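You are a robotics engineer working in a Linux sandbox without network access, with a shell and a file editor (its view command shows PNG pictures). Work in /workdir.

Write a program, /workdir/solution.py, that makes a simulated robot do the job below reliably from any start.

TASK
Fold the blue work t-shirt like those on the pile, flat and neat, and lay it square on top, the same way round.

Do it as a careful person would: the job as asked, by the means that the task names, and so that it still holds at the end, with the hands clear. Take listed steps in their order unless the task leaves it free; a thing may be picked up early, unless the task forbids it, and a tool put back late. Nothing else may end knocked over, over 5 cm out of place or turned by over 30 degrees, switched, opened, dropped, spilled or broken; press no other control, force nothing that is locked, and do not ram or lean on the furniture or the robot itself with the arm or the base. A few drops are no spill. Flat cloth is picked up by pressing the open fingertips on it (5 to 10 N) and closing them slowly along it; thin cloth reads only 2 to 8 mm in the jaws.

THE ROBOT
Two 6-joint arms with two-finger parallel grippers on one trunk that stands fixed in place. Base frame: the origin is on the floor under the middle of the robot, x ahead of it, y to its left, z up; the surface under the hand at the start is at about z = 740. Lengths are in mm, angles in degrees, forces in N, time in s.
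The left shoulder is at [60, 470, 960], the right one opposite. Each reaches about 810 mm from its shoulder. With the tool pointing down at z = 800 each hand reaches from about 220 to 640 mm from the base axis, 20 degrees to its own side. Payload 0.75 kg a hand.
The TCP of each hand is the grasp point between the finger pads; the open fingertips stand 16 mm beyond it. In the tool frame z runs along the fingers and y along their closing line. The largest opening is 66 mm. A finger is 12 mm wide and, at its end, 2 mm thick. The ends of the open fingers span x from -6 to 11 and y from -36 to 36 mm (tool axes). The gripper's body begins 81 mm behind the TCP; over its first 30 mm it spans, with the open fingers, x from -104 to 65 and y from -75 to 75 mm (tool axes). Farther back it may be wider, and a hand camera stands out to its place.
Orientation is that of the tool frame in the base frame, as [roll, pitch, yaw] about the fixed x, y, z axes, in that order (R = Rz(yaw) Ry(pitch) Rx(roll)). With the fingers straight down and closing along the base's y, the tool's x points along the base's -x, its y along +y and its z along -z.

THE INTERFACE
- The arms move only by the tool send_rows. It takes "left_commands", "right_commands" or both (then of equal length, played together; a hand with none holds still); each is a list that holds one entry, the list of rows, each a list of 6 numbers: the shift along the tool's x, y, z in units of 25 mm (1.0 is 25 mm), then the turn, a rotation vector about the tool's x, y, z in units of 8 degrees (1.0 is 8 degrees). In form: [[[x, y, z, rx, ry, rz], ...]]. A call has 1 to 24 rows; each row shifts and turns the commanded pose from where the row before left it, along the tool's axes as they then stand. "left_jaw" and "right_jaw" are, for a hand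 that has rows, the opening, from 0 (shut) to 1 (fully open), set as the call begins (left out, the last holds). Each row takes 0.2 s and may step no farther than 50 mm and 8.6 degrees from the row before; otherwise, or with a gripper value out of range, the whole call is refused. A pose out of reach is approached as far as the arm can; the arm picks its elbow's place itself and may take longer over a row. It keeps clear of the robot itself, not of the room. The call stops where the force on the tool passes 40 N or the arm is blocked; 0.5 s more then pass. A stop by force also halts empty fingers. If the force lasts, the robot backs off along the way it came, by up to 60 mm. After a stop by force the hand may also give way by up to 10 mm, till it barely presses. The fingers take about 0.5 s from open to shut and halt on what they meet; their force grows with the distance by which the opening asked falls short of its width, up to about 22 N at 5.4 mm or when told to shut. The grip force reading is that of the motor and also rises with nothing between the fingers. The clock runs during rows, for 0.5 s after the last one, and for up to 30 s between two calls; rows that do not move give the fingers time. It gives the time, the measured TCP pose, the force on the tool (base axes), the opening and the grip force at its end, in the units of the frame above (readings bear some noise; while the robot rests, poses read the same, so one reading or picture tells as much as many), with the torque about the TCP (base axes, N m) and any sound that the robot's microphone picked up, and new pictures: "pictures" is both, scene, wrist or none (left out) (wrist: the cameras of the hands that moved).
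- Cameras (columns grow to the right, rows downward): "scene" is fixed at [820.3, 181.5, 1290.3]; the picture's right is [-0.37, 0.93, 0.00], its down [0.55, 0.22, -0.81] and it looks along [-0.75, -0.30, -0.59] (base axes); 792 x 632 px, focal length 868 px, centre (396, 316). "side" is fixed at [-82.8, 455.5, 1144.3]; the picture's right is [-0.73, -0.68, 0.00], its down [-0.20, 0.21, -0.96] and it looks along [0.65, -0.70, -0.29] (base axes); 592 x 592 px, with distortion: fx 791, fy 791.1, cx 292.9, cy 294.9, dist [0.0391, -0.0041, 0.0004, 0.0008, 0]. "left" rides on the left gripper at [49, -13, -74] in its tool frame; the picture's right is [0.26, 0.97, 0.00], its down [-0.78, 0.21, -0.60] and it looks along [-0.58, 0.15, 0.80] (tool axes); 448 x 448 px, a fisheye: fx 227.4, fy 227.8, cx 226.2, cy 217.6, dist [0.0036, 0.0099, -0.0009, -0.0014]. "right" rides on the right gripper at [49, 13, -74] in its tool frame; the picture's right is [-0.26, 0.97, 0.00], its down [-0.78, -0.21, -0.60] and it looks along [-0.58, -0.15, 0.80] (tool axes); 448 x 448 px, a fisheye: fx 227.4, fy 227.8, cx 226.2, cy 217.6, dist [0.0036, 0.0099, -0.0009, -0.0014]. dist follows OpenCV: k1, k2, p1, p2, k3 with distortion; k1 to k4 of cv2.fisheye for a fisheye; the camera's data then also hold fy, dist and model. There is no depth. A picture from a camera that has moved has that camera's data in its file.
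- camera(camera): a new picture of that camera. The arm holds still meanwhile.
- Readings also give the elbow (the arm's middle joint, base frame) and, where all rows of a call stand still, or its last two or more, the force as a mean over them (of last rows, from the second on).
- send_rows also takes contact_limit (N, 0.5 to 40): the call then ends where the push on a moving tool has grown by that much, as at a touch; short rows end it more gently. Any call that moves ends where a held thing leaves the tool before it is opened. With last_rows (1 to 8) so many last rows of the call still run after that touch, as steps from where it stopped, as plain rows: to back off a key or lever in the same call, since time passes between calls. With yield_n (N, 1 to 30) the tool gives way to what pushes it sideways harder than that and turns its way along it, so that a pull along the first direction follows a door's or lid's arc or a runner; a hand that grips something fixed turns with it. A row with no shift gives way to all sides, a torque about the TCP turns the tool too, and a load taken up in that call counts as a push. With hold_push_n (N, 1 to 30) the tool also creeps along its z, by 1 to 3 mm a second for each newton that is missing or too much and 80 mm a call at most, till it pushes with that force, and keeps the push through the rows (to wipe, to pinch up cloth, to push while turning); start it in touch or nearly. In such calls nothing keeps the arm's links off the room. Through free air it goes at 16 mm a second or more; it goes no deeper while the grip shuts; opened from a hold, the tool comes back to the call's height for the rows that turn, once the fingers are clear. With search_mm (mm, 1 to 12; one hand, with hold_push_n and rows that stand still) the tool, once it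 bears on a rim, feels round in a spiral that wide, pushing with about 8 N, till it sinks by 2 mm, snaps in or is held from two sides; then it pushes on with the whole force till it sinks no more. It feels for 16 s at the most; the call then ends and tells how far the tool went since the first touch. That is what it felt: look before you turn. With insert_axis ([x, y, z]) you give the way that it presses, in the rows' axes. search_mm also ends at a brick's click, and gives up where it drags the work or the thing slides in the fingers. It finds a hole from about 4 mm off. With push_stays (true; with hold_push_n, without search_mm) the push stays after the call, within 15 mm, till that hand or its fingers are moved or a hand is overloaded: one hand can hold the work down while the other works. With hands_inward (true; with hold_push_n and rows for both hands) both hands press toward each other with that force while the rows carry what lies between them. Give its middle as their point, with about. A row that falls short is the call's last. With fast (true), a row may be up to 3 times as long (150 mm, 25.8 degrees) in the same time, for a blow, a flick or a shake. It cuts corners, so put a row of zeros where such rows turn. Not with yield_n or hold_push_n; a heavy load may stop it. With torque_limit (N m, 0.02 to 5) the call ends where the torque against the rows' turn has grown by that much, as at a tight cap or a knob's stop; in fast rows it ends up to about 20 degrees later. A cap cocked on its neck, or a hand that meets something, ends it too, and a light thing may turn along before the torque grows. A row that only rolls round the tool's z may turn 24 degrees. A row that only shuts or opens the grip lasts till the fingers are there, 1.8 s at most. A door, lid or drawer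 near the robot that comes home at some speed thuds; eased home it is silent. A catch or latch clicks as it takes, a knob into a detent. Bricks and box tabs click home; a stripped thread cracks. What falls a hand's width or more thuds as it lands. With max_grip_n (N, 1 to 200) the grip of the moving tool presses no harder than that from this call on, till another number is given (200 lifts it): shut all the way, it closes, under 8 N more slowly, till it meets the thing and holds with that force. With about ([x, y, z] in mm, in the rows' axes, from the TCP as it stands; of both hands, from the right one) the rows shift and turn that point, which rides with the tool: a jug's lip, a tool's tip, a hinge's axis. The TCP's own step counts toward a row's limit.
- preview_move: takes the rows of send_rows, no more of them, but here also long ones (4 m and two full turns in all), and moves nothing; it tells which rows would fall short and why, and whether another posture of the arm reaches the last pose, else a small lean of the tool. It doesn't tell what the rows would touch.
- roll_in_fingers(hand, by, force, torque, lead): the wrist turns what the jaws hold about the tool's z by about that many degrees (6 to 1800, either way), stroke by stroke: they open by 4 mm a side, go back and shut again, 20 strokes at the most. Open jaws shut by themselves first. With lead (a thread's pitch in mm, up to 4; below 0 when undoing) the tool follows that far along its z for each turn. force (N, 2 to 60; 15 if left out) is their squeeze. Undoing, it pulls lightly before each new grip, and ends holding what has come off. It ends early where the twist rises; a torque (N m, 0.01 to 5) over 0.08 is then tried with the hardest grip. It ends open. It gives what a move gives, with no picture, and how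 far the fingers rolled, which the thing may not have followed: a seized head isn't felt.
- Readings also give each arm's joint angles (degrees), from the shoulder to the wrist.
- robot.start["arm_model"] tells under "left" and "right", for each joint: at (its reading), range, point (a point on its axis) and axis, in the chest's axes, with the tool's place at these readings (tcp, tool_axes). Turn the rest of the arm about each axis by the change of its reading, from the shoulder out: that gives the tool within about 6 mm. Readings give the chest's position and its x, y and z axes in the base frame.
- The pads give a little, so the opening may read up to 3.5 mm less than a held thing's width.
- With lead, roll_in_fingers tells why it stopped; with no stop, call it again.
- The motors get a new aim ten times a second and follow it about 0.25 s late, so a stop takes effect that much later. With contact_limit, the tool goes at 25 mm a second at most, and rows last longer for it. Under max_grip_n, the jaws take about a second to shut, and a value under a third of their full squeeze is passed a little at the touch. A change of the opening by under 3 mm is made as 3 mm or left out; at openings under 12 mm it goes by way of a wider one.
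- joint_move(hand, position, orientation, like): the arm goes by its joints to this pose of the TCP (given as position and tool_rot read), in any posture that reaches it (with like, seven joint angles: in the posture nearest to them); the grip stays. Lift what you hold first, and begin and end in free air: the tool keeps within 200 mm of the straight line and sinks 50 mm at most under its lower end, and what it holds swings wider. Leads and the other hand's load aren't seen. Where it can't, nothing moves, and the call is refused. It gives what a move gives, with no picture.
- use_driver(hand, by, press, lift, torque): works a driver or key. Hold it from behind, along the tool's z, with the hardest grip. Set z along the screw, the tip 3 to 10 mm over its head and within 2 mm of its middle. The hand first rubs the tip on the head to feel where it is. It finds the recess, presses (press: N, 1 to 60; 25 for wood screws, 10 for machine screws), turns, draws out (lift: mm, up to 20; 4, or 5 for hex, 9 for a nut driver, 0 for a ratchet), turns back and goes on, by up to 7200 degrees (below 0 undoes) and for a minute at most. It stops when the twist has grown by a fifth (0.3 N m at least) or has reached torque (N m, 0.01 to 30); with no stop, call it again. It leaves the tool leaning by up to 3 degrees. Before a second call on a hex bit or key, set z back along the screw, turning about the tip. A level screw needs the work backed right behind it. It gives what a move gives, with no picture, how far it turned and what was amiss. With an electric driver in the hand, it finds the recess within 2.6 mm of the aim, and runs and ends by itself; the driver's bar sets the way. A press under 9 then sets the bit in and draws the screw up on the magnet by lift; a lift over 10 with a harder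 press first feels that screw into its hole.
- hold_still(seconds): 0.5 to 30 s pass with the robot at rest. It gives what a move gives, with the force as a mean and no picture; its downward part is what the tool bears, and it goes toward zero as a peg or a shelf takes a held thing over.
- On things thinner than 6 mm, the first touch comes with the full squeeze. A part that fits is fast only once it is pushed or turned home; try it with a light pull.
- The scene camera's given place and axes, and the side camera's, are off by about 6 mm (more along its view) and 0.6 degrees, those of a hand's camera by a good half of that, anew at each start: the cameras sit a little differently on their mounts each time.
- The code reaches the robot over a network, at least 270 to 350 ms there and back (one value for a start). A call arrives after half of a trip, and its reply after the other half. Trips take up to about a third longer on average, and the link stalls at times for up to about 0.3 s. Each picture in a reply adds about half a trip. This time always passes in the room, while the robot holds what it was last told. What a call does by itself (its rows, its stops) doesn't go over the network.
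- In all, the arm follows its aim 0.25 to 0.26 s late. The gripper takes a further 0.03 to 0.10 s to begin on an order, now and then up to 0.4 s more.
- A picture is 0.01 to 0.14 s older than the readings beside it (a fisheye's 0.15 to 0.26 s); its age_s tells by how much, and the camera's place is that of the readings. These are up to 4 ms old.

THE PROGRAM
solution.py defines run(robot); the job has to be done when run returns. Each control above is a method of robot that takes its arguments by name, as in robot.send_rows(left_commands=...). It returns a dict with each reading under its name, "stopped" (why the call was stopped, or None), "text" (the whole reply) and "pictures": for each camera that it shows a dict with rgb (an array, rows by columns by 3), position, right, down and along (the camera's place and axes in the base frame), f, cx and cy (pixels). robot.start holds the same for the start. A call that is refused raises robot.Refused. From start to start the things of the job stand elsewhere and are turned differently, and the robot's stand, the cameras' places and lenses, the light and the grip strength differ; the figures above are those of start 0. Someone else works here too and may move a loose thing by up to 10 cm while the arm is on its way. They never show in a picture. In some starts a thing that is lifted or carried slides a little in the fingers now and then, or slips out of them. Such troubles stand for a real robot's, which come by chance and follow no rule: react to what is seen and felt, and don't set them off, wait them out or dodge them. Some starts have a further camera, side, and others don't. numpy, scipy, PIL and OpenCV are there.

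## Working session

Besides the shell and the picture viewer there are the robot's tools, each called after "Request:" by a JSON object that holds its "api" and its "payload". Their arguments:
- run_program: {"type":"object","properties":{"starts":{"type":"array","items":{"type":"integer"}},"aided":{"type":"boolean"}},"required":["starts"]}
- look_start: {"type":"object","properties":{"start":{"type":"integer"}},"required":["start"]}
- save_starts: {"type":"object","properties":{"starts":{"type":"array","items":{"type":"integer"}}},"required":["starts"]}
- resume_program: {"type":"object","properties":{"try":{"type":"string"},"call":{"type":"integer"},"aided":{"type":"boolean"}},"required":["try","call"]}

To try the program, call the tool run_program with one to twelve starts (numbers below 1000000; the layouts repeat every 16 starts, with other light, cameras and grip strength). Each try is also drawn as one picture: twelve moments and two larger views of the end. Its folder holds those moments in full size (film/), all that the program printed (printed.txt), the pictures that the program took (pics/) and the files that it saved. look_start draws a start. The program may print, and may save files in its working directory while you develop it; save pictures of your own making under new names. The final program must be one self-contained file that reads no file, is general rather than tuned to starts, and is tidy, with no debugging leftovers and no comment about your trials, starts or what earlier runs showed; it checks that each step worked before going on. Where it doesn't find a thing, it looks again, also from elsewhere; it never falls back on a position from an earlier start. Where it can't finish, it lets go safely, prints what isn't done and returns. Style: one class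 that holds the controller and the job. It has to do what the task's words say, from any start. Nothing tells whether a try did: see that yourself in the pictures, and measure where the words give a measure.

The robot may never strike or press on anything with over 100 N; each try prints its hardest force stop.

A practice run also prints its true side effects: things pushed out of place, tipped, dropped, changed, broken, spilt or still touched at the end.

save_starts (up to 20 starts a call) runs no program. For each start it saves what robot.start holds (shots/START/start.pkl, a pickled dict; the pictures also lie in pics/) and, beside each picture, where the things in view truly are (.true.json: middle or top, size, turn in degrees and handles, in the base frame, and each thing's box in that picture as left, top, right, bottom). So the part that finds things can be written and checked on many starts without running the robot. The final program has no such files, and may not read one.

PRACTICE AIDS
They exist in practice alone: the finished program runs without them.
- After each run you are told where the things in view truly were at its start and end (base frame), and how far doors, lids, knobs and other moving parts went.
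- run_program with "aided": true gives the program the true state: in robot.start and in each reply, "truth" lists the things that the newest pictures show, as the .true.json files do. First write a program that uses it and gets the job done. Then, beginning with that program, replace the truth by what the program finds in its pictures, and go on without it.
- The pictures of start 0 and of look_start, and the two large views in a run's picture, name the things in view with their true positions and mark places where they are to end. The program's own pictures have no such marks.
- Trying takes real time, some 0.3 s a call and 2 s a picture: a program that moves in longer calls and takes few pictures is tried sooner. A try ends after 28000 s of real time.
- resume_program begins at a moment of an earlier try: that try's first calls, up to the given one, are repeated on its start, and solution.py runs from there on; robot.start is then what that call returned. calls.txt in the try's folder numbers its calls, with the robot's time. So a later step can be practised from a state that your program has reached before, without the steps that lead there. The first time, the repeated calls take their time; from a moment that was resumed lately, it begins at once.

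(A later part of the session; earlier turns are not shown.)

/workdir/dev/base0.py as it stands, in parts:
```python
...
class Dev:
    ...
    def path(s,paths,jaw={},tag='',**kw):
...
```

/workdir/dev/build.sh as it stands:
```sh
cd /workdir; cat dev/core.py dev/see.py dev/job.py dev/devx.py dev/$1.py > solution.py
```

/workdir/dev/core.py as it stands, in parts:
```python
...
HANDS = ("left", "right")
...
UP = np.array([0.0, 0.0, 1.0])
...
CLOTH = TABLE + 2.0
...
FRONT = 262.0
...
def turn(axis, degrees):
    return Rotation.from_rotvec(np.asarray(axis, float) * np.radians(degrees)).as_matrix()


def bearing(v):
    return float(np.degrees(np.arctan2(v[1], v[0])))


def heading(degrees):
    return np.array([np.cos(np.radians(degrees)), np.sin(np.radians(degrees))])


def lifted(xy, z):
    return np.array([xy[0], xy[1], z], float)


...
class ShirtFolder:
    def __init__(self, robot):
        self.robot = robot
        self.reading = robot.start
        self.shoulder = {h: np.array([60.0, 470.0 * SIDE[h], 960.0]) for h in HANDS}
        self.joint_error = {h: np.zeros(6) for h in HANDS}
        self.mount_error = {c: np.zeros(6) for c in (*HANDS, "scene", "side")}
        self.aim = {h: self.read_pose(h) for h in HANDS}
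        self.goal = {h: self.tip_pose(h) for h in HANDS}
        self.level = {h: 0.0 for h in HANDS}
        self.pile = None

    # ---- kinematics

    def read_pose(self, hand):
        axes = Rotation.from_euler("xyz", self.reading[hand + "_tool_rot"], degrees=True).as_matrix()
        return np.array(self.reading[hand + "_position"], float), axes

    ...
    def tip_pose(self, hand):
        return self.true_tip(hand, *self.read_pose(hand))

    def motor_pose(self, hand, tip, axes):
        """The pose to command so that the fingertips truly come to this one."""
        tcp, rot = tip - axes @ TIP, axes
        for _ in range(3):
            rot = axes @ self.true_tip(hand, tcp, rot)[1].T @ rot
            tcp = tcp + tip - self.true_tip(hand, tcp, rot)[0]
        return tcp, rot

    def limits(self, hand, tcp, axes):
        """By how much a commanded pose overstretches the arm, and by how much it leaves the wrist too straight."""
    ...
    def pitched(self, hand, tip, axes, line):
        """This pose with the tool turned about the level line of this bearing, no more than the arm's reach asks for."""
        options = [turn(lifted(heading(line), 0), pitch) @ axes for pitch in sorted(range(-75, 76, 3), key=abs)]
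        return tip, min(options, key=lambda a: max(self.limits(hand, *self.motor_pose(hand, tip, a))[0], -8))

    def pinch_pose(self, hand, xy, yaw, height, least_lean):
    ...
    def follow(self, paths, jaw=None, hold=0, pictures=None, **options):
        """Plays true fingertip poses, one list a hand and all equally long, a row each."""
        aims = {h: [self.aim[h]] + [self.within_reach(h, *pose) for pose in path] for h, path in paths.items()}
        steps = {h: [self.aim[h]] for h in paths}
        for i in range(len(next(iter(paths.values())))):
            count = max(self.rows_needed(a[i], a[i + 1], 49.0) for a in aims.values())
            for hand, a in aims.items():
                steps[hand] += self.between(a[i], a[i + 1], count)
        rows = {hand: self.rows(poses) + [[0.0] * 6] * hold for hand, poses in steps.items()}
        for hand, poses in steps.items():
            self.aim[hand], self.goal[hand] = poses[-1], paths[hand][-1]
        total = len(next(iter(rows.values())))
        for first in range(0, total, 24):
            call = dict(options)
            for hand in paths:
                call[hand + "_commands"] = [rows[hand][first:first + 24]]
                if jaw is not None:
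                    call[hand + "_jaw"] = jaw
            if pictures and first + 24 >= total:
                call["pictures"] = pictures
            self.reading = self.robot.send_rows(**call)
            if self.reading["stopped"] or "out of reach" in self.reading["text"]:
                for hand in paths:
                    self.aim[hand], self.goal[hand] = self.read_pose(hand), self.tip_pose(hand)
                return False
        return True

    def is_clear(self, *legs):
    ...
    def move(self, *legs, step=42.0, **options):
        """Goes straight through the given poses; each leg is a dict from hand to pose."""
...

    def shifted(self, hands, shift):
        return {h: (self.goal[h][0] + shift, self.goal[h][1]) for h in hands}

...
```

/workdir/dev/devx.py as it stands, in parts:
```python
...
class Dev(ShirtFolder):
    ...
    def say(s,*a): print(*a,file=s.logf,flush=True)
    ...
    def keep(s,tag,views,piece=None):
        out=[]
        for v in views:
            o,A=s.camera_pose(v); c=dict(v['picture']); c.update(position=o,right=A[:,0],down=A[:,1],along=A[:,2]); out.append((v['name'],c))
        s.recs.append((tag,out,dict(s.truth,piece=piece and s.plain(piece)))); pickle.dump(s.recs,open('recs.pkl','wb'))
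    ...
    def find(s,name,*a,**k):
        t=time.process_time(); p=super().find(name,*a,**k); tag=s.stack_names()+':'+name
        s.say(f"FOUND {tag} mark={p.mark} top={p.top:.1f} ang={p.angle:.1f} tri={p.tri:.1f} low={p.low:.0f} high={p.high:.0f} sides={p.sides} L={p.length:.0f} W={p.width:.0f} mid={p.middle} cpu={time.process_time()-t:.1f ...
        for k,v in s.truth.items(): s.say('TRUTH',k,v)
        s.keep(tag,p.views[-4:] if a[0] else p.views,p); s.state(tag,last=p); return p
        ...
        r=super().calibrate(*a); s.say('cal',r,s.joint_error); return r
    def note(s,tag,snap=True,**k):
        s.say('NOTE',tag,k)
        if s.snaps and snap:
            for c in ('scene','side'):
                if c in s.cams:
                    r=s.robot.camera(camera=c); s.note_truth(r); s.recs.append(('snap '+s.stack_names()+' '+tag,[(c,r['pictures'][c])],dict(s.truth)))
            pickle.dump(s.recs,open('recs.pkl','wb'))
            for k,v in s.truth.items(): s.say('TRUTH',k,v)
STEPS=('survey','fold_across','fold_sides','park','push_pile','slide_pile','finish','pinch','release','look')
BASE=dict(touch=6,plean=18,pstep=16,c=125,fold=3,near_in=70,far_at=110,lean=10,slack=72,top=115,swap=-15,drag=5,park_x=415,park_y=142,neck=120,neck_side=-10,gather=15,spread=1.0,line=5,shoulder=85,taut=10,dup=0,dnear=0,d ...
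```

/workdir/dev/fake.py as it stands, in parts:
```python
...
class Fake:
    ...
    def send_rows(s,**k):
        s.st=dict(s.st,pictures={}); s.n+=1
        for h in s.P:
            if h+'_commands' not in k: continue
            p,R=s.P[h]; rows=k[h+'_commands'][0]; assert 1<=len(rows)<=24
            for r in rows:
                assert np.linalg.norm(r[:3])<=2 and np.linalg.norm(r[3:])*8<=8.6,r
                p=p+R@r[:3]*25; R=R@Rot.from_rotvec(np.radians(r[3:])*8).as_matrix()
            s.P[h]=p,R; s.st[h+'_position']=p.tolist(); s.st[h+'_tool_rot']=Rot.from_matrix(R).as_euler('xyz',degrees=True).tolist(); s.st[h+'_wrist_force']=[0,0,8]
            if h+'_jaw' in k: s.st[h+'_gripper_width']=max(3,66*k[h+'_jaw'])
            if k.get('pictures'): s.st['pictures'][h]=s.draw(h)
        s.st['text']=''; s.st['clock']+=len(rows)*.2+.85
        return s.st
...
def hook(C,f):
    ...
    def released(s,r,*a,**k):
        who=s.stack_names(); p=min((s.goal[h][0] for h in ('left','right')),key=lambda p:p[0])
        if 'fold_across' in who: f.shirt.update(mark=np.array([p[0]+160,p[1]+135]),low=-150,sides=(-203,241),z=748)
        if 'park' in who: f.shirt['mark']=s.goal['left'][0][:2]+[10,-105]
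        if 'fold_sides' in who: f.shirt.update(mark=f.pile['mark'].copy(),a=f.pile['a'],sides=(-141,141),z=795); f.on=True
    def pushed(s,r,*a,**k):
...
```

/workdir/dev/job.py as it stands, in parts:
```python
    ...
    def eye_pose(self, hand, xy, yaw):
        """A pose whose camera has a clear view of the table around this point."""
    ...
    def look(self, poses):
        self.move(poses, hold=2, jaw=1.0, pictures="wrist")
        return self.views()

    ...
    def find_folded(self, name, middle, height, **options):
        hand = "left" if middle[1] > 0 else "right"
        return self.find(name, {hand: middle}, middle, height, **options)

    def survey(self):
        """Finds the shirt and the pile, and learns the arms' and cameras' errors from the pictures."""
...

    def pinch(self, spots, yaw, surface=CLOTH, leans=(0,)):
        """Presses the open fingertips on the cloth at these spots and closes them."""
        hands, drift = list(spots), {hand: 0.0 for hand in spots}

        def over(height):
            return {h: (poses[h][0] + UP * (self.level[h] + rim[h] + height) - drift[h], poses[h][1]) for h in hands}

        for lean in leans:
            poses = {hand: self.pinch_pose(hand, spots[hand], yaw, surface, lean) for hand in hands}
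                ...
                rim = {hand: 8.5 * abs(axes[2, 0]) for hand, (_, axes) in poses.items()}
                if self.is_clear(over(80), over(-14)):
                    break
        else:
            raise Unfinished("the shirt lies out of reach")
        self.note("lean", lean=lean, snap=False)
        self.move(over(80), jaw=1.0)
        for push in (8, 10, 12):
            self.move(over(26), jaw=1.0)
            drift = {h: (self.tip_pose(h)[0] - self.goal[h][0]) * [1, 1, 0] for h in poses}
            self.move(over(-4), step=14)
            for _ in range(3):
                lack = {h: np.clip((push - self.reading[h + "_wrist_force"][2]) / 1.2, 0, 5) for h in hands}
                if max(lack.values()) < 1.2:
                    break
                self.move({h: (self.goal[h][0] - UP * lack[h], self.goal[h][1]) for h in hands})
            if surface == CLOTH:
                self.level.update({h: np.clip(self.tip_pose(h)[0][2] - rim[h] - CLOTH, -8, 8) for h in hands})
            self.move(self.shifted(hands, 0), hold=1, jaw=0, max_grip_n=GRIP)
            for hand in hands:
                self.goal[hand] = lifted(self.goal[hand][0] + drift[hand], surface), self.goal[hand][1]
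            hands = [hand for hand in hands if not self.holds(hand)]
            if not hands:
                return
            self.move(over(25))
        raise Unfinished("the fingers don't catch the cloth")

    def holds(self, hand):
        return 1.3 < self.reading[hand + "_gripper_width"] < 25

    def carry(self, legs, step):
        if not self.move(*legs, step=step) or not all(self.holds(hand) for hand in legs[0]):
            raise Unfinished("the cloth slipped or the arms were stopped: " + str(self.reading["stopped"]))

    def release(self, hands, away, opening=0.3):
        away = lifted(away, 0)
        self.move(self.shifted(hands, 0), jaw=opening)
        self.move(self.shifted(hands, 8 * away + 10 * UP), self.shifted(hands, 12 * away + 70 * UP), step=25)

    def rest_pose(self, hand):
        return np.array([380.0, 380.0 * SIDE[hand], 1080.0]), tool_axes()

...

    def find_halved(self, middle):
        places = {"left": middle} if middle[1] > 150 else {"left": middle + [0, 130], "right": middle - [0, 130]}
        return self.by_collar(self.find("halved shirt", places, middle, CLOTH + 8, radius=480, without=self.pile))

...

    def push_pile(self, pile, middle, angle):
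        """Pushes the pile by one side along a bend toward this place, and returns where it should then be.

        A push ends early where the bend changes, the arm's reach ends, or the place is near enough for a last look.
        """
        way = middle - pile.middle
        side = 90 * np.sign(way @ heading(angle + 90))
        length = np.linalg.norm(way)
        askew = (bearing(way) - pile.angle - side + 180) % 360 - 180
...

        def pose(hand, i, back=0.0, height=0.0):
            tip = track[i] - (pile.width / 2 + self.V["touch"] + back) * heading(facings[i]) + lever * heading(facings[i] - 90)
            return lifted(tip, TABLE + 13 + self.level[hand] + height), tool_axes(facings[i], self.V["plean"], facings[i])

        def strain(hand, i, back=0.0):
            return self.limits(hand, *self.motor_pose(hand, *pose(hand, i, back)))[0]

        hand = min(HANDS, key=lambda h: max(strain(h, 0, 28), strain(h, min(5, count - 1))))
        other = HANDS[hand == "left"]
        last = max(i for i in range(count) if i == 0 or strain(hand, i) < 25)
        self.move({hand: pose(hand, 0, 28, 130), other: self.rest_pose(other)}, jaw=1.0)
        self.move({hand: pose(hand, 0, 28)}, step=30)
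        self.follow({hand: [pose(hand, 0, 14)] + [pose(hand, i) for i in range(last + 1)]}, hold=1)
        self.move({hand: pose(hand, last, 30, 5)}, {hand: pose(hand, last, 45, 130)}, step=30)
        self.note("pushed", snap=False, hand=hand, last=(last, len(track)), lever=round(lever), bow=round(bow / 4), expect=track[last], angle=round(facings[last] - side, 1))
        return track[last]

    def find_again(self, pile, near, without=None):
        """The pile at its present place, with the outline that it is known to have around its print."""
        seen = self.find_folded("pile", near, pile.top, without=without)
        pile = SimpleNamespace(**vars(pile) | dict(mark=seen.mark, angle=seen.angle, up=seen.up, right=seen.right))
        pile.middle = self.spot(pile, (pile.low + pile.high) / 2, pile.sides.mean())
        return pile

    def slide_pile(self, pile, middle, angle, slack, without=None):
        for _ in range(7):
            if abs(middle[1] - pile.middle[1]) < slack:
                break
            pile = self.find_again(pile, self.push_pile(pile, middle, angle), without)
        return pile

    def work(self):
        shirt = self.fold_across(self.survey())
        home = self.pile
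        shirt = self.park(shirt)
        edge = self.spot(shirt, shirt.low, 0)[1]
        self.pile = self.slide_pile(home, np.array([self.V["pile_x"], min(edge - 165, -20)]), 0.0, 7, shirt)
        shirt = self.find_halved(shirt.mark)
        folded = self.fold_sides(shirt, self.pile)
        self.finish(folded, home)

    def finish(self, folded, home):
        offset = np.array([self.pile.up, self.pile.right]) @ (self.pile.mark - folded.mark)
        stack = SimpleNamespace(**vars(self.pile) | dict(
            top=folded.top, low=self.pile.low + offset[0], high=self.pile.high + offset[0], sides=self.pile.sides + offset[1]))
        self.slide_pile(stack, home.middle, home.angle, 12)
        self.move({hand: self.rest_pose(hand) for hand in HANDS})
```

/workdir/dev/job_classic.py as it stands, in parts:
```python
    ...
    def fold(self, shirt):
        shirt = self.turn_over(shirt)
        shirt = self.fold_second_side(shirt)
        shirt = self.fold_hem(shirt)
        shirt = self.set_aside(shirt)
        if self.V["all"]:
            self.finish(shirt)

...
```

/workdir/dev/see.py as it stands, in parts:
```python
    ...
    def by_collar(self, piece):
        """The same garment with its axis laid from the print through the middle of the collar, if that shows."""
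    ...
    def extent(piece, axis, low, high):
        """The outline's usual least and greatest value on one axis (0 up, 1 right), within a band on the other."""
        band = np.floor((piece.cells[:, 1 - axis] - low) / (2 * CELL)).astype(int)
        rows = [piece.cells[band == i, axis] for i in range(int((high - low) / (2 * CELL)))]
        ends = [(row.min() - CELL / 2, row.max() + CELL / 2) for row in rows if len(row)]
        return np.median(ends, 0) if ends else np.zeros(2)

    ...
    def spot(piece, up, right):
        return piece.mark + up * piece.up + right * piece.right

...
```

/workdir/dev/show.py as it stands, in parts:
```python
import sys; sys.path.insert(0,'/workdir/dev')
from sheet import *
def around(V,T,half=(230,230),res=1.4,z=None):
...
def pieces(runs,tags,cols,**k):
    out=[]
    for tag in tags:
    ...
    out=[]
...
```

```bash
cd /workdir; cp dev/job.py dev/job_x4.py; cp dev/core.py dev/core_x4.py; cp dev/see.py dev/see_x4.py; python3 - <<'EOF'
import re
c=open('dev/core.py').read()
c=c.replace("""        self.pile = None

""","""        self.adrift = set()
        self.pile = None

""",1)
c=c.replace("""        options = [turn(lifted(heading(line), 0), pitch) @ axes for pitch in sorted(range(-75, 76, 3), key=abs)]
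        return tip, min(options, key=lambda a: max(self.limits(hand, *self.motor_pose(hand, tip, a))[0], -8))
""","""        hinge = lifted(heading(line), 0)
        hinge *= np.sign(np.cross(hinge, axes[:, 2]) @ ((tip - self.shoulder[hand]) * [1, 1, 0]))
        options = []
        for pitch in range(0, 76, 3):
            pose = tip, turn(hinge, pitch) @ axes
            options.append((self.limits(hand, *self.motor_pose(hand, *pose))[0], pitch, pose))
            if options[-1][0] < -8:
                break
        return min(options)[2]
""")
c=c.replace("""                    self.aim[hand], self.goal[hand] = self.read_pose(hand), self.tip_pose(hand)
                return False
""","""                    self.aim[hand], self.goal[hand] = self.read_pose(hand), self.tip_pose(hand)
                self.adrift |= set(paths)
                return False
""")
c=c.replace("""    def shifted(self, hands, shift):""","""    def descend(self, poses, **options):
        \"\"\"Comes down through free air, where a hand that was stopped earlier can tell its commanded pose anew.\"\"\"
        if self.move(poses, **options) and self.adrift & set(poses):
            for hand in self.adrift & set(poses):
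                tcp, axes = self.read_pose(hand)
                self.aim[hand] = tcp - 4 * UP, self.aim[hand][1]
            self.adrift -= set(poses)
            self.move(poses)

    def shifted(self, hands, shift):""")
open('dev/core.py','w').write(c)

j=open('dev/job.py').read()
j=j.replace("""            self.move(over(26), jaw=1.0)
""","""            self.descend(over(26), jaw=1.0)
""")
j=j.replace("def pinch(self, spots, yaw, surface=CLOTH, leans=(0,)):","def pinch(self, spots, yaw, surface=CLOTH, leans=(0,), least=1.3):")
j=j.replace("""            hands = [hand for hand in hands if not self.holds(hand)]
            if not hands:
                return
            self.move(over(25))
""","""            hands = [hand for hand in hands if not self.holds(hand, least if push < 12 else 1.3)]
            if not hands:
                return
            self.move(self.shifted(hands, -2 * UP), jaw=1.0)
            self.move(over(45))
""")
j=j.replace("""    def holds(self, hand):
        return 1.3 < self.reading""","""    def holds(self, hand, least=1.3):
        return least < self.reading""")
a=j.index("    def find_halved"); b=j.index("    def push_pile")
j=j[:a]+'''    def find_between_arms(self, name, middle, height, radius):
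        places = {"left": middle + [0, 130], "right": middle - [0, 130]}
        return self.find(name, places, middle + [0, 80], height, radius=radius, without=self.pile)

    def draw_within_reach(self, shirt):
        """Draws the open shirt along by its neck until both hands can take it by the waist."""
        waist = self.spot(shirt, self.pile.low, 0)
        if waist[1] > self.V["swap"]:
            return shirt
        shift = np.array([self.V["shift_x"], self.V["shift_y"] - waist[1]])
        self.move({"right": self.rest_pose("right")})
        self.pinch({"left": self.spot(shirt, self.V["neck"], self.V["neck_side"])}, shirt.angle - self.V["neck_yaw"])
        end = lifted(shift + 15 * shirt.up, self.level["left"])
        self.carry([self.shifted(["left"], s) for s in (22 * UP, end + 22 * UP, end)], 25)
        self.release(["left"], (0, 0), opening=1.0)
        moved = self.find_between_arms("shirt", waist + shift, CLOTH, 620)
        moved.high = shirt.high
        return moved

    def fold_across(self, shirt):
        """Hangs the shirt by its waist and lays it down with the hem half under the collar half."""
        line = self.pile.low - self.V["fold"]
        seam = self.extent(shirt, 1, line - 40, line + 40)[0]
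        spots = {"right": self.spot(shirt, line, seam + self.V["near_in"]), "left": self.spot(shirt, line, self.V["far_at"])}
        self.pinch(spots, shirt.angle - 90, leans=(self.V["lean"], 0))
        grips = dict(self.goal)
        span = np.linalg.norm(spots["left"] - spots["right"]) + self.V["slack"]
        hang, start, top = shirt.high - line - 22, spots["right"][1], 250

        def held(y, high):
            return {"right": self.pitched("right", np.array([FRONT, y, CLOTH + high]), grips["right"][1], 0),
                    "left": (np.array([FRONT + span, y, CLOTH + high]), grips["left"][1])}

        self.carry([self.shifted(HANDS, 40 * UP), held(start + 25, 110), held(top - 70, hang + 20), held(top, hang + 28)], 30)
        self.note("hung")
        self.carry([held(top - 15, hang - 15), held(top - hang + 25, 45), held(top - hang - self.V["drag"], 16)], 24)
        self.release(HANDS, (0, -1))
        return self.by_collar(self.find_between_arms("halved shirt", np.array([FRONT + 170, top - hang + 150]), CLOTH + 8, 480))

    def take_by_side(self, shirt):
        """Pinches the halved shirt at both ends of the line of its near side fold."""
        line = -self.pile.width / 2 + self.V["line"]
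        low = self.extent(shirt, 0, line - 10, line + 40)[0]
        spots = {"left": self.spot(shirt, shirt.high - self.V["shoulder"], line), "right": self.spot(shirt, low + 25, line)}
        self.pinch(spots, shirt.angle, CLOTH + 3, leans=(25, 17, 9), least=self.V["least"])
        return SimpleNamespace(start=spots["right"], angle=shirt.angle, span=np.linalg.norm(spots["left"] - spots["right"]),
                               axes={hand: turn(UP, -shirt.angle) @ self.goal[hand][1] for hand in HANDS})

    def held(self, hold, start, angle, height):
        """Both hands' poses with the held line at this height, running from this point toward this bearing."""
        tips = {"right": start, "left": start + hold.span * heading(angle)}
        return {h: (lifted(tips[h], height + self.level[h]), turn(UP, angle) @ hold.axes[h]) for h in HANDS}

    def draw_aside(self, hold):
        """Draws the shirt to the left, out of the pile's way; the right hand lets go and the left one keeps its hold."""
        end, angle, high = np.array(self.V["end"], float), self.V["end_angle"], CLOTH + self.V["high"]
        self.carry([self.held(hold, hold.start, hold.angle, high), self.held(hold, end + self.V["via"], angle, high),
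                    self.held(hold, end, angle, CLOTH + 14)], 24)
        self.move(self.shifted(["right"], -self.V["down"] * UP), hold=1)
        self.note("drawn")
        hold.start, hold.angle = self.tip_pose("right")[0][:2], angle
        self.release(["right"], (0, 0), opening=self.V["spread"])
        self.peek("drawn", (400, 150))

    def fold_sides(self, hold, pile):
        """Hangs the halved shirt by one fold line and lays it on the pile so that both sides end underneath."""
        self.peek("pushed", (400, 100))
        self.pinch({"right": hold.start}, hold.angle, CLOTH + 3, leans=(25, 17, 9), least=self.V["least"])
        hold.axes["right"] = turn(UP, -hold.angle) @ self.goal["right"][1]
        hold.span += self.V["taut"]
        up = (pile.low + pile.high - hold.span - self.V["shoulder"]) / 2 + 15 + self.V["dup"]
        surface = pile.top + 8

        def held(start, angle, height):
            return {h: self.pitched(h, *pose, angle) for h, pose in self.held(hold, start, angle, height).items()}

        def above(right, height):
            return held(self.spot(pile, up, right), pile.angle, surface + height)

        near, far, turn_at = pile.sides[0] + self.V["dnear"], pile.sides[1] + self.V["dx"], pile.width + self.V["dz"]
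        self.carry([held(hold.start + [15, 0], hold.angle, CLOTH + 70),
                    held(hold.start + [15, -20], hold.angle - 5, CLOTH + 330),
                    held(hold.start + [0, -60], (hold.angle + pile.angle) / 2, CLOTH + 500),
                    above(far - 210, turn_at + 205)], 32)
        self.note("hung")
        self.carry([above(far - 190, turn_at + 175), above(far - 95, turn_at + 90), above(far, turn_at)], 22)
        self.note("turning")
        self.carry([above(far - 110, turn_at - 110), above(near + 55, 42), above(near + 25, 18)], 22)
        self.note("laid")
        self.release(HANDS, -pile.right)
        self.move(self.shifted(["left"], 80 * UP), {"left": self.rest_pose("left")})
        return self.find_folded("folded shirt", pile.mark, pile.top + 22, doubt=8)

'''+j[b:]
j=j.replace("def push_pile(self, pile, middle, angle):","def push_pile(self, pile, middle, angle, hands):")
a=j.index("        hand = min(HANDS, key=lambda h: max(strain"); b=j.index("        self.note(\"pushed\", snap=False")
j=j[:a]+'''        def pushing(i, back=0.0):
            """Joint friction leaves an arm that draws in lower than one that reaches out."""
            reach = [np.linalg.norm(pose(hand, i, b)[0] - self.shoulder[hand]) for b in (40, 0)]
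            return pose(hand, i, back, self.V["ff"] * np.clip((reach[0] - reach[1]) / 8, 0, 1))

        hand = min(hands, key=lambda h: max(strain(h, 0, 28), strain(h, min(5, count - 1))))
        last = max(i for i in range(count) if i == 0 or strain(hand, i) < 25)
        self.move({h: pose(h, 0, 28, 130) if h == hand else self.rest_pose(h) for h in hands}, jaw=1.0)
        self.descend({hand: pose(hand, 0, 28)}, step=30)
        self.follow({hand: [pushing(0, 14)] + [pushing(i) for i in range(last + 1)]}, hold=1)
        away = -lifted(heading(facings[last]), 0)
        self.move(self.shifted([hand], 30 * away + 8 * UP), self.shifted([hand], 45 * away + 130 * UP), step=30)
'''+j[b:]
j=j.replace("def slide_pile(self, pile, middle, angle, slack, without=None):","def slide_pile(self, pile, middle, angle, slack, hands):")
j=j.replace("pile = self.find_again(pile, self.push_pile(pile, middle, angle), without)","pile = self.find_again(pile, self.push_pile(pile, middle, angle, hands), hands)")
j=j.replace("def find_again(self, pile, near, without=None):","def find_again(self, pile, near, hands):")
j=j.replace('''seen = self.find_folded("pile", near, pile.top, without=without)''','''hand = "left" if near[1] > 0 and "left" in hands else "right"
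        seen = self.find("pile", {hand: near}, near, pile.top)''')
a=j.index("    def work(self)"); b=j.index("    def finish")
j=j[:a]+'''    def work(self):
        shirt = self.fold_across(self.draw_within_reach(self.survey()))
        home = self.pile
        hold = self.take_by_side(shirt)
        self.draw_aside(hold)
        self.pile = self.slide_pile(home, np.array([self.V["pile_x"], hold.start[1] - self.V["gap"]]), self.V["pile_a"], 7, ["right"])
        self.finish(self.fold_sides(hold, self.pile), home)

'''+j[b:]
j=j.replace("self.slide_pile(stack, home.middle, home.angle, 12)","self.slide_pile(stack, home.middle, home.angle, 18, HANDS)")
j=j.replace("abs(middle[1] - pile.middle[1]) < slack","middle[1] * np.sign(way) - pile.middle[1] * np.sign(way) < slack").replace("        for _ in range(7):\n","        way = middle[1] - pile.middle[1]\n        for _ in range(6):\n")
open('dev/job.py','w').write(j)

d=open('dev/devx.py').read()
d=d.replace("STEPS=('survey','fold_across','fold_sides','park',","STEPS=('survey','draw_within_reach','take_by_side','draw_aside','fold_across','fold_sides',")
d=d[:d.index("BASE=")]+'''BASE=dict(touch=6,plean=18,pstep=16,c=125,fold=3,near_in=70,far_at=110,lean=10,slack=72,swap=-5,drag=5,neck=120,neck_side=0,neck_yaw=0,shift_x=0,shift_y=25,spread=1.0,line=5,shoulder=85,taut=10,dup=-8,dnear=0,dx=12,dz=3,pile_x=405,pile_a=0.0,gap=188,end=(283,138),via=(15,0),end_angle=80,high=25,down=14,least=4.5,ff=8)
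'''
d=d.replace("    def note(s,tag","""    def peek(s,tag,xy):
        V=s.look({'right':s.eye_pose('right',xy,40)}); s.keep('peek '+tag,V)
    def note(s,tag""")
open('dev/devx.py','w').write(d)
EOF
cat > dev/e11.py <<'EOF'
def run(robot):
    d=Dev(robot); d.V=dict(BASE)
    d.V.update({13:dict(end_angle=90),8:dict(),12:dict(end_angle=72,pile_a=-5.0),10:dict(high=50,via=(40,15)),4:dict(),0:dict(neck_yaw=90,end_angle=88,via=(30,15)),7:dict(spread=0.5),1:dict(neck_yaw=90,high=45),5:dict(neck=140),3:dict(end_angle=85,high=18)}.get(d.lay,{})); d.say('V',d.V)
    try: d.work()
    except Unfinished as e: print('NOT DONE',e)
EOF
python3 - <<'EOF'
f=open('/workdir/dev/fake.py').read()
f=f.replace("""        if 'park' in who: f.shirt['mark']=s.goal['left'][0][:2]+[10,-105]
""","""        if 'draw_within' in who: f.shirt['mark']=s.goal['left'][0][:2]+[0,-135]
        if 'draw_aside' in who: f.shirt['mark']=s.goal['right'][0][:2]+[150,120]; f.shirt['a']=75
""").replace("max(3,66*k","max(6,66*k")
open('/workdir/dev/fake.py','w').write(f)
EOF
sh dev/build.sh e11; time python3 dev/fake.py 5 13; grep -a -v -E "^(TRUTH|STATE|cal)" tmp/f/log.txt | grep -a -E "fold_sides|draw_aside|NOTE|FOUND" | sed -E 's/ +/ /g; s/F=.*//' | cut -c1-150
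```

```text
calls 82 clock 225
calls 65 clock 177
FOUND survey:pile mark=[ 414.9 -436.9] top=774.0 ang=-0.6 tri=-0.0 low=-156 high=211 sides=[-143.2 144.3] L=367 W=288 mid=[ 442.4 -437.7] cpu=1.2
FOUND survey:shirt mark=[446.8 220.9] top=742.0 ang=90.4 tri=90.0 low=-480 high=207 sides=[-206.7 183.4] L=686 W=390 mid=[436.1 84.3] cpu=0.8
NOTE lean {'lean': 10}
NOTE hung {}
FOUND fold_across:halved shirt mark=[421.7 24.5] top=749.0 ang=90.6 tri=89.8 low=-151 high=207 sides=[-202.9 242.2] L=358 W=445 mid=[441. 52.7] cpu=0.
NOTE collar {'tips': [array([204.4, -68.3]), array([203. , 71.7])]}
NOTE lean {'lean': 25}
draw_aside #25 t=57.7 l tip=[283. 385.9 752. ] err=[0. 0. 0.] lean=25 
draw_aside #25 t=57.7 r tip=[283. 138. 752.] err=[-0. -0. 0.] lean=23 
draw_aside #26 t=58.9 r tip=[283. 138. 738.] err=[-0. -0. 0.] lean=23 
NOTE drawn {}
draw_aside/release #28 t=60.0 r tip=[283. 138. 738.] err=[-0. -0. 0.] lean=23 
draw_aside/release #29 t=61.6 r tip=[283. 138. 808.] err=[-0. -0. 0.] lean=23 
draw_aside/look #30 t=64.5 r tip=[ 323.7 10.9 1098.3] err=[-0. -0. 0.] lean=24 
NOTE pushed {'hand': 'right', 'last': (16, 26), 'lever': 9, 'bow': 9, 'expect': array([ 416.4, -189.8]), 'angle': np.float64(7.8)}
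FOUND slide_pile:pile mark=[ 391.7 -193.1] top=774.0 ang=7.4 tri=7.7 low=-158 high=210 sides=[-145.8 145.1] L=368 W=291 mid=[ 417.8 -189.4] cpu=0.4
NOTE pushed {'hand': 'right', 'last': (9, 10), 'lever': -14, 'bow': 3, 'expect': array([405.1, -50. ]), 'angle': np.float64(0.0)}
FOUND slide_pile:pile mark=[379.9 -49.9] top=774.0 ang=-0.6 tri=-0.0 low=-156 high=236 sides=[-255. 143.7] L=392 W=399 mid=[420.4 5.3] cpu=0.4
fold_sides/look #43 t=102.3 r tip=[ 331.7 -14.6 1108.5] err=[-0. -0. 0.] lean=20 
NOTE lean {'lean': 25}
fold_sides/pinch #45 t=104.8 r tip=[283. 138. 824.6] err=[-0. -0. 0.] lean=25 
fold_sides/pinch #46 t=106.0 r tip=[283. 138. 770.6] err=[-0. -0. 0.] lean=25 
fold_sides/pinch #47 t=107.5 r tip=[283. 138. 740.6] err=[-0. -0. 0.] lean=25 
fold_sides/pinch #48 t=108.7 r tip=[283. 138. 740.6] err=[-0. -0. 0.] lean=25 
fold_sides #50 t=117.8 l tip=[ 501.4 2.5 1273.6] err=[0. 0. 0.] lean=76 
fold_sides #50 t=117.8 r tip=[ 243.6 5.1 1273.6] err=[-0. -0. 0.] lean=50 
NOTE hung {}
fold_sides #52 t=121.5 l tip=[ 479.8 -177.6 1063.8] err=[-19.4 29.9 -4.8] lean=77 
fold_sides #52 t=121.5 r tip=[ 241.4 -204.8 1068.6] err=[-0. -0. 0.] lean=25 
NOTE turning {}
fold_sides #54 t=126.2 l tip=[502.1 67. 796. ] err=[-0. 0. 0.] lean=25 
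fold_sides #54 t=126.2 r tip=[244.2 69.7 796. ] err=[-0. -0. 0.] lean=25 
NOTE laid {}
fold_sides/release #56 t=127.2 l tip=[502.1 67. 796. ] err=[-0. 0. 0.] lean=25 
fold_sides/release #56 t=127.2 r tip=[244.2 69.7 796. ] err=[-0. -0. 0.] lean=25 
fold_sides/release #57 t=128.8 l tip=[502.2 79. 866. ] err=[-0. 0. 0.] lean=25 
fold_sides/release #57 t=128.8 r tip=[244.4 81.7 866. ] err=[-0. -0. 0.] lean=25 
fold_sides #58 t=131.9 l tip=[ 380. 380. 1080.] err=[0. 0. 0.] lean=0 
fold_sides/look #59 t=134.8 r tip=[ 338.9 -103.8 1126.1] err=[-0. -0. 0.] lean=10 
fold_sides/look #60 t=137.8 r tip=[ 338.9 -103.8 1126.1] err=[-0. -0. 0.] lean=10 
FOUND fold_sides:folded shirt mark=[379.6 -50.1] top=795.9 ang=-0.4 tri=0.2 low=-153 high=212 sides=[-143.9 141.1] L=365 W=285 mid=[408.9 -48.9] cpu=0
NOTE pushed {'hand': 'left', 'last': (12, 26), 'lever': 9, 'bow': 9, 'expect': array([ 423.8, -236.5]), 'angle': np.float64(8.0)}
FOUND finish/slide_pile:pile mark=[ 399. -240.] top=795.8 ang=7.6 tri=7.9 low=-152 high=210 sides=[-143.5 143.2] L=362 W=287 mid=[ 427.7 -236. ] cpu=0
NOTE pushed {'hand': 'right', 'last': (13, 14), 'lever': -11, 'bow': 2, 'expect': array([ 442.4, -437.7]), 'angle': np.float64(-0.6)}
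FOUND finish/slide_pile:pile mark=[ 417.3 -437.3] top=795.8 ang=-0.8 tri=-1.1 low=-152 high=211 sides=[-143.2 142.9] L=363 W=286 mid=[ 446.5 -437.6] c
real	0m19.637s
user	0m19.995s
sys	0m0.953s
```

```bash
cd /workdir; grep -a -E "^(fold_sides |FOUND (slide|fold_sides|:halved))" runs/016_start4/log.txt | sed -E 's/ +/ /g; s/ g=.*//' | cut -c1-170; grep -a -A3 "^FOUND fold_sides" runs/016_start4/log.txt | grep TRUTH | cut -c1-250
```

```text
FOUND slide_pile:pile mark=[ 416.1 -249.9] top=771.8 ang=19.6 tri=19.9 low=-154 high=201 sides=[-136.6 137.6] L=355 W=274 mid=[ 438.7 -242.3] cpu=0.3
FOUND slide_pile:pile mark=[380.8 -35.6] top=771.7 ang=-0.4 tri=0.1 low=-152 high=199 sides=[-136.9 136.3] L=351 W=273 mid=[404.6 -35.5] cpu=0.3
FOUND :halved shirt mark=[403.2 290.2] top=750.0 ang=87.8 tri=90.2 low=-162 high=187 sides=[-186.6 249.4] L=349 W=436 mid=[435.1 301.1] cpu=0.2
fold_sides #64 t=154.9 l tip=[ 501.3 29.5 1256.8] err=[-2.4 -0.4 -3.2] lean=70 F=[-8.3 5.2 -7.2] w=7.0
fold_sides #64 t=154.9 r tip=[ 249.8 31.5 1261.2] err=[-1.4 -0.2 -1.7] lean=53 F=[-1.3 -8.5 -7. ] w=5.2
fold_sides #67 t=160.1 l tip=[ 498.2 -172.2 1049.1] err=[-4.1 7.8 -5.8] lean=78 F=[-8.1 7.2 -0.1] w=7.0
fold_sides #67 t=160.1 r tip=[ 250. -175.9 1056.6] err=[ 0.3 2.3 -1.3] lean=25 F=[2.9 5. 1.3] w=5.1
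fold_sides #70 t=166.2 l tip=[499.7 69.9 790.6] err=[-4.4 -8.7 -2.7] lean=25 F=[ 6.4 -10.1 1.6] w=6.9
fold_sides #70 t=166.2 r tip=[259.1 77.6 797.7] err=[ 7.6 -2.7 1.3] lean=26 F=[ -1.5 -13.2 2.7] w=5.2
FOUND fold_sides:folded shirt mark=[394.8 -39.3] top=793.4 ang=-3.4 tri=2.5 low=-164 high=199 sides=[-141.4 141.3] L=362 W=283 mid=[412.5 -40.3] cpu=0.3
TRUTH shirt {'centre': [391.0, -40.0, 792.0], 'corners': [[224.0, -159.0, 809.0], [560.0, -195.0, 786.0], [555.0, 104.0, 791.0], [231.0, 87.0, 806.0]], 'top_z': 821.0, 'own_corners': [[496.0, 72.0, 793.0], [516.0, -78.0, 781.0], [474.0, -8.0, 780.0],
TRUTH upper {'centre': [402.0, -36.0, 769.0], 'size': [286.0, 372.0, 20.0], 'yaw': -90.0, 'tilt': 0, 'foot_top_z': [760.0, 779.0], 't': 181.1}
TRUTH lower {'centre': [396.0, -39.0, 750.0], 'size': [286.0, 372.0, 20.0], 'yaw': -92.0, 'tilt': 0, 'foot_top_z': [740.0, 760.0], 't': 181.1}
```

```bash
cd /workdir; sed -i 's/dup=-8/dup=0/; s/pile_x=405/pile_x=409/' dev/devx.py; sh dev/build.sh e11; python3 dev/fake.py 5; grep -a -v -E "^(TRUTH|STATE|cal)" tmp/f/log.txt | grep -a -E "draw_within|^fold_across " | sed -E 's/ +/ /g; s/F=.*//' | cut -c1-150
```

```text
calls 82 clock 225
draw_within_reach #8 t=21.4 r tip=[ 380. -380. 1080.] err=[ 0. -0. 0.] lean=0 
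draw_within_reach/pinch #10 t=24.6 l tip=[446. 160.8 822. ] err=[-0. -0. 0.] lean=0 
draw_within_reach/pinch #11 t=25.9 l tip=[446. 160.8 768. ] err=[-0. -0. 0.] lean=0 
draw_within_reach/pinch #12 t=27.3 l tip=[446. 160.8 738. ] err=[-0. -0. 0.] lean=0 
draw_within_reach/pinch #13 t=28.6 l tip=[446. 160.8 738. ] err=[-0. -0. 0.] lean=0 
draw_within_reach #14 t=31.4 l tip=[445.9 336.8 738. ] err=[-0. -0. 0.] lean=0 
draw_within_reach/release #15 t=32.5 l tip=[445.9 336.8 738. ] err=[-0. -0. 0.] lean=0 
draw_within_reach/release #16 t=34.1 l tip=[445.9 336.8 808. ] err=[-0. -0. 0.] lean=0 
draw_within_reach/look #17 t=39.4 l tip=[ 416.4 180.7 1129.9] err=[-0. -0. 0.] lean=6 
draw_within_reach/look #17 t=39.4 r tip=[ 398.7 -151.4 1126.1] err=[ 0. -0. 0.] lean=10 
draw_within_reach/look #18 t=42.4 l tip=[ 416.4 180.7 1129.9] err=[-0. -0. 0.] lean=6 
draw_within_reach/look #18 t=42.4 r tip=[ 398.7 -151.4 1126.1] err=[ 0. -0. 0.] lean=10 
FOUND draw_within_reach:shirt mark=[446. 201.5] top=742.1 ang=90.4 tri=89.9 low=-480 high=206 sides=[-205.8 184.2] L=686 W=390 mid=[436.1 64.3] cpu=0.
fold_across #24 t=53.5 l tip=[ 579.8 250. 1113.7] err=[-0. -0. 0.] lean=28 
fold_across #24 t=53.5 r tip=[ 262. 250. 1113.7] err=[-0. -0. 0.] lean=75 
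fold_across #26 t=58.8 r tip=[262. -98.7 758. ] err=[-0. -0. 0.] lean=10 
fold_across #26 t=58.8 l tip=[552.4 -68.7 768.6] err=[-27.5 30. 10.6] lean=56 
```

Request:
{"api": "run_program", "payload": {"starts": [13,8,12,10,4,0,7,1,5,3], "aided": true}}

```text
start 13: the program ran to its end; ended at 230 s after 91 calls; force stops 0; side effects: none; picture: runs/017_start13/film.png
truly, at the start (base frame, mm): blue work t-shirt middle [438.0, 106.0, 744.0], its own corners (two of the hem, then the upper outer ends) [[238.0, -264.0, 742.0], [605.0, -251.0, 742.0], [694.0, 300.0, 742.0], [211.0, 278.0, 658.0]], the middle of its top edge [445.0, 416.0, 742.0], 78% lying open
truly, at the end (base frame, mm): blue work t-shirt middle [412.0, -412.0, 793.0], its own corners (two of the hem, then the upper outer ends) [[559.0, -306.0, 783.0], [513.0, -441.0, 781.0], [452.0, -405.0, 780.0], [480.0, -465.0, 798.0]], the middle of its top edge [592.0, -402.0, 781.0], 29% lying open; folded blue t-shirt middle [438.0, -396.0, 769.0], turned -86.0 degrees; folded blue t-shirt middle [431.0, -400.0, 750.0], turned -89.0 degrees

start 8: the program ran to its end; ended at 248 s after 97 calls; force stops 0; side effects: none; picture: runs/017_start8/film.png
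truly, at the start (base frame, mm): blue work t-shirt middle [438.0, 56.0, 744.0], its own corners (two of the hem, then the upper outer ends) [[238.0, -314.0, 742.0], [605.0, -302.0, 742.0], [695.0, 250.0, 742.0], [211.0, 228.0, 658.0]], the middle of its top edge [445.0, 366.0, 742.0], 78% lying open; folded blue t-shirt middle [461.0, -492.0, 769.0], turned -90.0 degrees; folded blue t-shirt middle [455.0, -486.0, 750.0], turned -92.0 degrees
truly, at the end (base frame, mm): blue work t-shirt middle [398.0, -507.0, 791.0], its own corners (two of the hem, then the upper outer ends) [[567.0, -468.0, 781.0], [484.0, -521.0, 781.0], [440.0, -480.0, 780.0], [446.0, -574.0, 794.0]], the middle of its top edge [588.0, -520.0, 781.0], 29% lying open; folded blue t-shirt middle [435.0, -487.0, 769.0], turned -90.0 degrees; folded blue t-shirt middle [427.0, -491.0, 750.0], turned -92.0 degrees

start 12: the program ran to its end; ended at 248 s after 97 calls; force stops 0; side effects: none; picture: runs/017_start12/film.png
truly, at the start (base frame, mm): blue work t-shirt middle [438.0, 56.0, 744.0], its own corners (two of the hem, then the upper outer ends) [[238.0, -314.0, 742.0], [605.0, -302.0, 742.0], [695.0, 250.0, 742.0], [211.0, 228.0, 658.0]], the middle of its top edge [445.0, 366.0, 742.0], 78% lying open; folded blue t-shirt middle [551.0, -494.0, 769.0], turned -88.0 degrees; folded blue t-shirt middle [545.0, -489.0, 750.0], turned -90.0 degrees
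truly, at the end (base frame, mm): blue work t-shirt middle [495.0, -492.0, 789.0], its own corners (two of the hem, then the upper outer ends) [[631.0, -376.0, 792.0], [604.0, -523.0, 782.0], [555.0, -458.0, 780.0], [558.0, -538.0, 788.0]], the middle of its top edge [680.0, -469.0, 781.0], 30% lying open; folded blue t-shirt middle [525.0, -465.0, 769.0], turned -83.0 degrees; folded blue t-shirt middle [518.0, -464.0, 750.0], turned -85.0 degrees

start 10: the program ran to its end; ended at 225 s after 91 calls; force stops 0; side effects: none; picture: runs/017_start10/film.png
truly, at the start (base frame, mm): blue work t-shirt middle [438.0, 56.0, 744.0], its own corners (two of the hem, then the upper outer ends) [[238.0, -314.0, 742.0], [605.0, -302.0, 742.0], [695.0, 250.0, 742.0], [211.0, 228.0, 658.0]], the middle of its top edge [445.0, 366.0, 742.0], 78% lying open; folded blue t-shirt middle [433.0, -478.0, 769.0], turned -89.0 degrees
truly, at the end (base frame, mm): blue work t-shirt middle [394.0, -485.0, 791.0], its own corners (two of the hem, then the upper outer ends) [[575.0, -432.0, 781.0], [471.0, -486.0, 784.0], [440.0, -469.0, 780.0], [438.0, -557.0, 789.0]], the middle of its top edge [584.0, -490.0, 781.0], 30% lying open; folded blue t-shirt middle [428.0, -470.0, 769.0], turned -91.0 degrees; folded blue t-shirt middle [422.0, -465.0, 750.0], turned -92.0 degrees

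start 4: the program ran to its end; ended at 309 s after 122 calls; force stops 0; side effects: none; picture: runs/017_start4/film.png
truly, at the start (base frame, mm): blue work t-shirt middle [438.0, 6.0, 744.0], its own corners (two of the hem, then the upper outer ends) [[238.0, -364.0, 742.0], [605.0, -352.0, 742.0], [695.0, 200.0, 742.0], [211.0, 178.0, 658.0]], the middle of its top edge [445.0, 316.0, 742.0], 78% lying open; folded blue t-shirt middle [513.0, -540.0, 769.0], turned -90.0 degrees; folded blue t-shirt middle [507.0, -534.0, 750.0], turned -93.0 degrees
truly, at the end (base frame, mm): blue work t-shirt middle [482.0, -555.0, 791.0], its own corners (two of the hem, then the upper outer ends) [[633.0, -532.0, 781.0], [615.0, -618.0, 781.0], [531.0, -534.0, 780.0], [520.0, -612.0, 791.0]], the middle of its top edge [660.0, -557.0, 781.0], 28% lying open; folded blue t-shirt middle [504.0, -532.0, 769.0], turned -91.0 degrees; folded blue t-shirt middle [498.0, -526.0, 750.0], turned -92.0 degrees

start 0: the program ran to its end; ended at 283 s after 111 calls; force stops 0; side effects: none; picture: runs/017_start0/film.png
truly, at the start (base frame, mm): blue work t-shirt middle [438.0, 6.0, 744.0], its own corners (two of the hem, then the upper outer ends) [[238.0, -364.0, 742.0], [605.0, -352.0, 742.0], [695.0, 200.0, 742.0], [211.0, 178.0, 658.0]], the middle of its top edge [445.0, 316.0, 742.0], 78% lying open
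truly, at the end (base frame, mm): blue work t-shirt middle [429.0, -553.0, 792.0], its own corners (two of the hem, then the upper outer ends) [[551.0, -547.0, 790.0], [548.0, -632.0, 781.0], [474.0, -542.0, 780.0], [491.0, -611.0, 788.0]], the middle of its top edge [605.0, -553.0, 781.0], 28% lying open; folded blue t-shirt middle [451.0, -528.0, 769.0], turned -89.0 degrees; folded blue t-shirt middle [444.0, -529.0, 750.0], turned -91.0 degrees

start 7: the program ran to its end; ended at 278 s after 109 calls; force stops 0; side effects: none; picture: runs/017_start7/film.png
truly, at the start (base frame, mm): blue work t-shirt middle [438.0, -44.0, 744.0], its own corners (two of the hem, then the upper outer ends) [[238.0, -414.0, 742.0], [605.0, -402.0, 742.0], [695.0, 150.0, 742.0], [211.0, 128.0, 658.0]], the middle of its top edge [445.0, 266.0, 742.0], 78% lying open
truly, at the end (base frame, mm): blue work t-shirt middle [433.0, -565.0, 792.0], its own corners (two of the hem, then the upper outer ends) [[576.0, -553.0, 781.0], [582.0, -629.0, 781.0], [494.0, -531.0, 780.0], [458.0, -622.0, 793.0]], the middle of its top edge [607.0, -556.0, 781.0], 28% lying open; folded blue t-shirt middle [463.0, -543.0, 769.0], turned -84.0 degrees; folded blue t-shirt middle [456.0, -542.0, 750.0], turned -85.0 degrees

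start 1: the program ran to its end; ended at 302 s after 114 calls; force stops 0; side effects: none; picture: runs/017_start1/film.png
truly, at the start (base frame, mm): blue work t-shirt middle [438.0, -94.0, 744.0], its own corners (two of the hem, then the upper outer ends) [[238.0, -464.0, 742.0], [605.0, -451.0, 742.0], [694.0, 100.0, 742.0], [211.0, 78.0, 658.0]], the middle of its top edge [445.0, 216.0, 742.0], 78% lying open
truly, at the end (base frame, mm): blue work t-shirt middle [411.0, -636.0, 790.0], its own corners (two of the hem, then the upper outer ends) [[563.0, -593.0, 783.0], [526.0, -679.0, 781.0], [429.0, -607.0, 780.0], [478.0, -700.0, 790.0]], the middle of its top edge [587.0, -625.0, 783.0], 28% lying open; folded blue t-shirt middle [452.0, -621.0, 769.0], turned -83.0 degrees; folded blue t-shirt middle [446.0, -617.0, 750.0], turned -83.0 degrees

start 5: the program ran to its end; ended at 265 s after 102 calls; force stops 0; side effects: none; picture: runs/017_start5/film.png
truly, at the start (base frame, mm): blue work t-shirt middle [438.0, -94.0, 744.0], its own corners (two of the hem, then the upper outer ends) [[238.0, -464.0, 742.0], [605.0, -452.0, 742.0], [695.0, 100.0, 742.0], [211.0, 78.0, 658.0]], the middle of its top edge [445.0, 216.0, 742.0], 78% lying open; folded blue t-shirt middle [516.0, -625.0, 769.0], turned -90.0 degrees; folded blue t-shirt middle [510.0, -619.0, 750.0], turned -92.0 degrees
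truly, at the end (base frame, mm): blue work t-shirt middle [490.0, -634.0, 792.0], its own corners (two of the hem, then the upper outer ends) [[618.0, -624.0, 781.0], [616.0, -698.0, 781.0], [553.0, -609.0, 780.0], [541.0, -700.0, 798.0]], the middle of its top edge [674.0, -637.0, 781.0], 28% lying open; folded blue t-shirt middle [519.0, -613.0, 769.0], turned -90.0 degrees; folded blue t-shirt middle [513.0, -608.0, 750.0], turned -91.0 degrees

start 3: the program ran to its end; ended at 266 s after 103 calls; force stops 0; side effects: none; picture: runs/017_start3/film.png
truly, at the start (base frame, mm): blue work t-shirt middle [438.0, -44.0, 744.0], its own corners (two of the hem, then the upper outer ends) [[238.0, -414.0, 742.0], [605.0, -402.0, 742.0], [695.0, 150.0, 742.0], [211.0, 128.0, 658.0]], the middle of its top edge [445.0, 266.0, 742.0], 78% lying open; folded blue t-shirt middle [476.0, -575.0, 769.0], turned -88.0 degrees; folded blue t-shirt middle [470.0, -570.0, 750.0], turned -91.0 degrees
truly, at the end (base frame, mm): blue work t-shirt middle [417.0, -572.0, 790.0], its own corners (two of the hem, then the upper outer ends) [[560.0, -543.0, 780.0], [562.0, -617.0, 780.0], [468.0, -537.0, 780.0], [467.0, -631.0, 789.0]], the middle of its top edge [589.0, -556.0, 781.0], 28% lying open; folded blue t-shirt middle [440.0, -542.0, 769.0], turned -83.0 degrees; folded blue t-shirt middle [434.0, -552.0, 750.0], turned -85.0 degrees
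```

```bash
cd /workdir; python3 -c "
import sys; sys.path.insert(0,'dev')
from show import *
pieces(['017_start%d'%n for n in (13,8,12,10,4,0,7,1,5,3)],['fold_sides:folded shirt'],5,half=(240,210),res=1.2)
"
```

```text
(no output)
```

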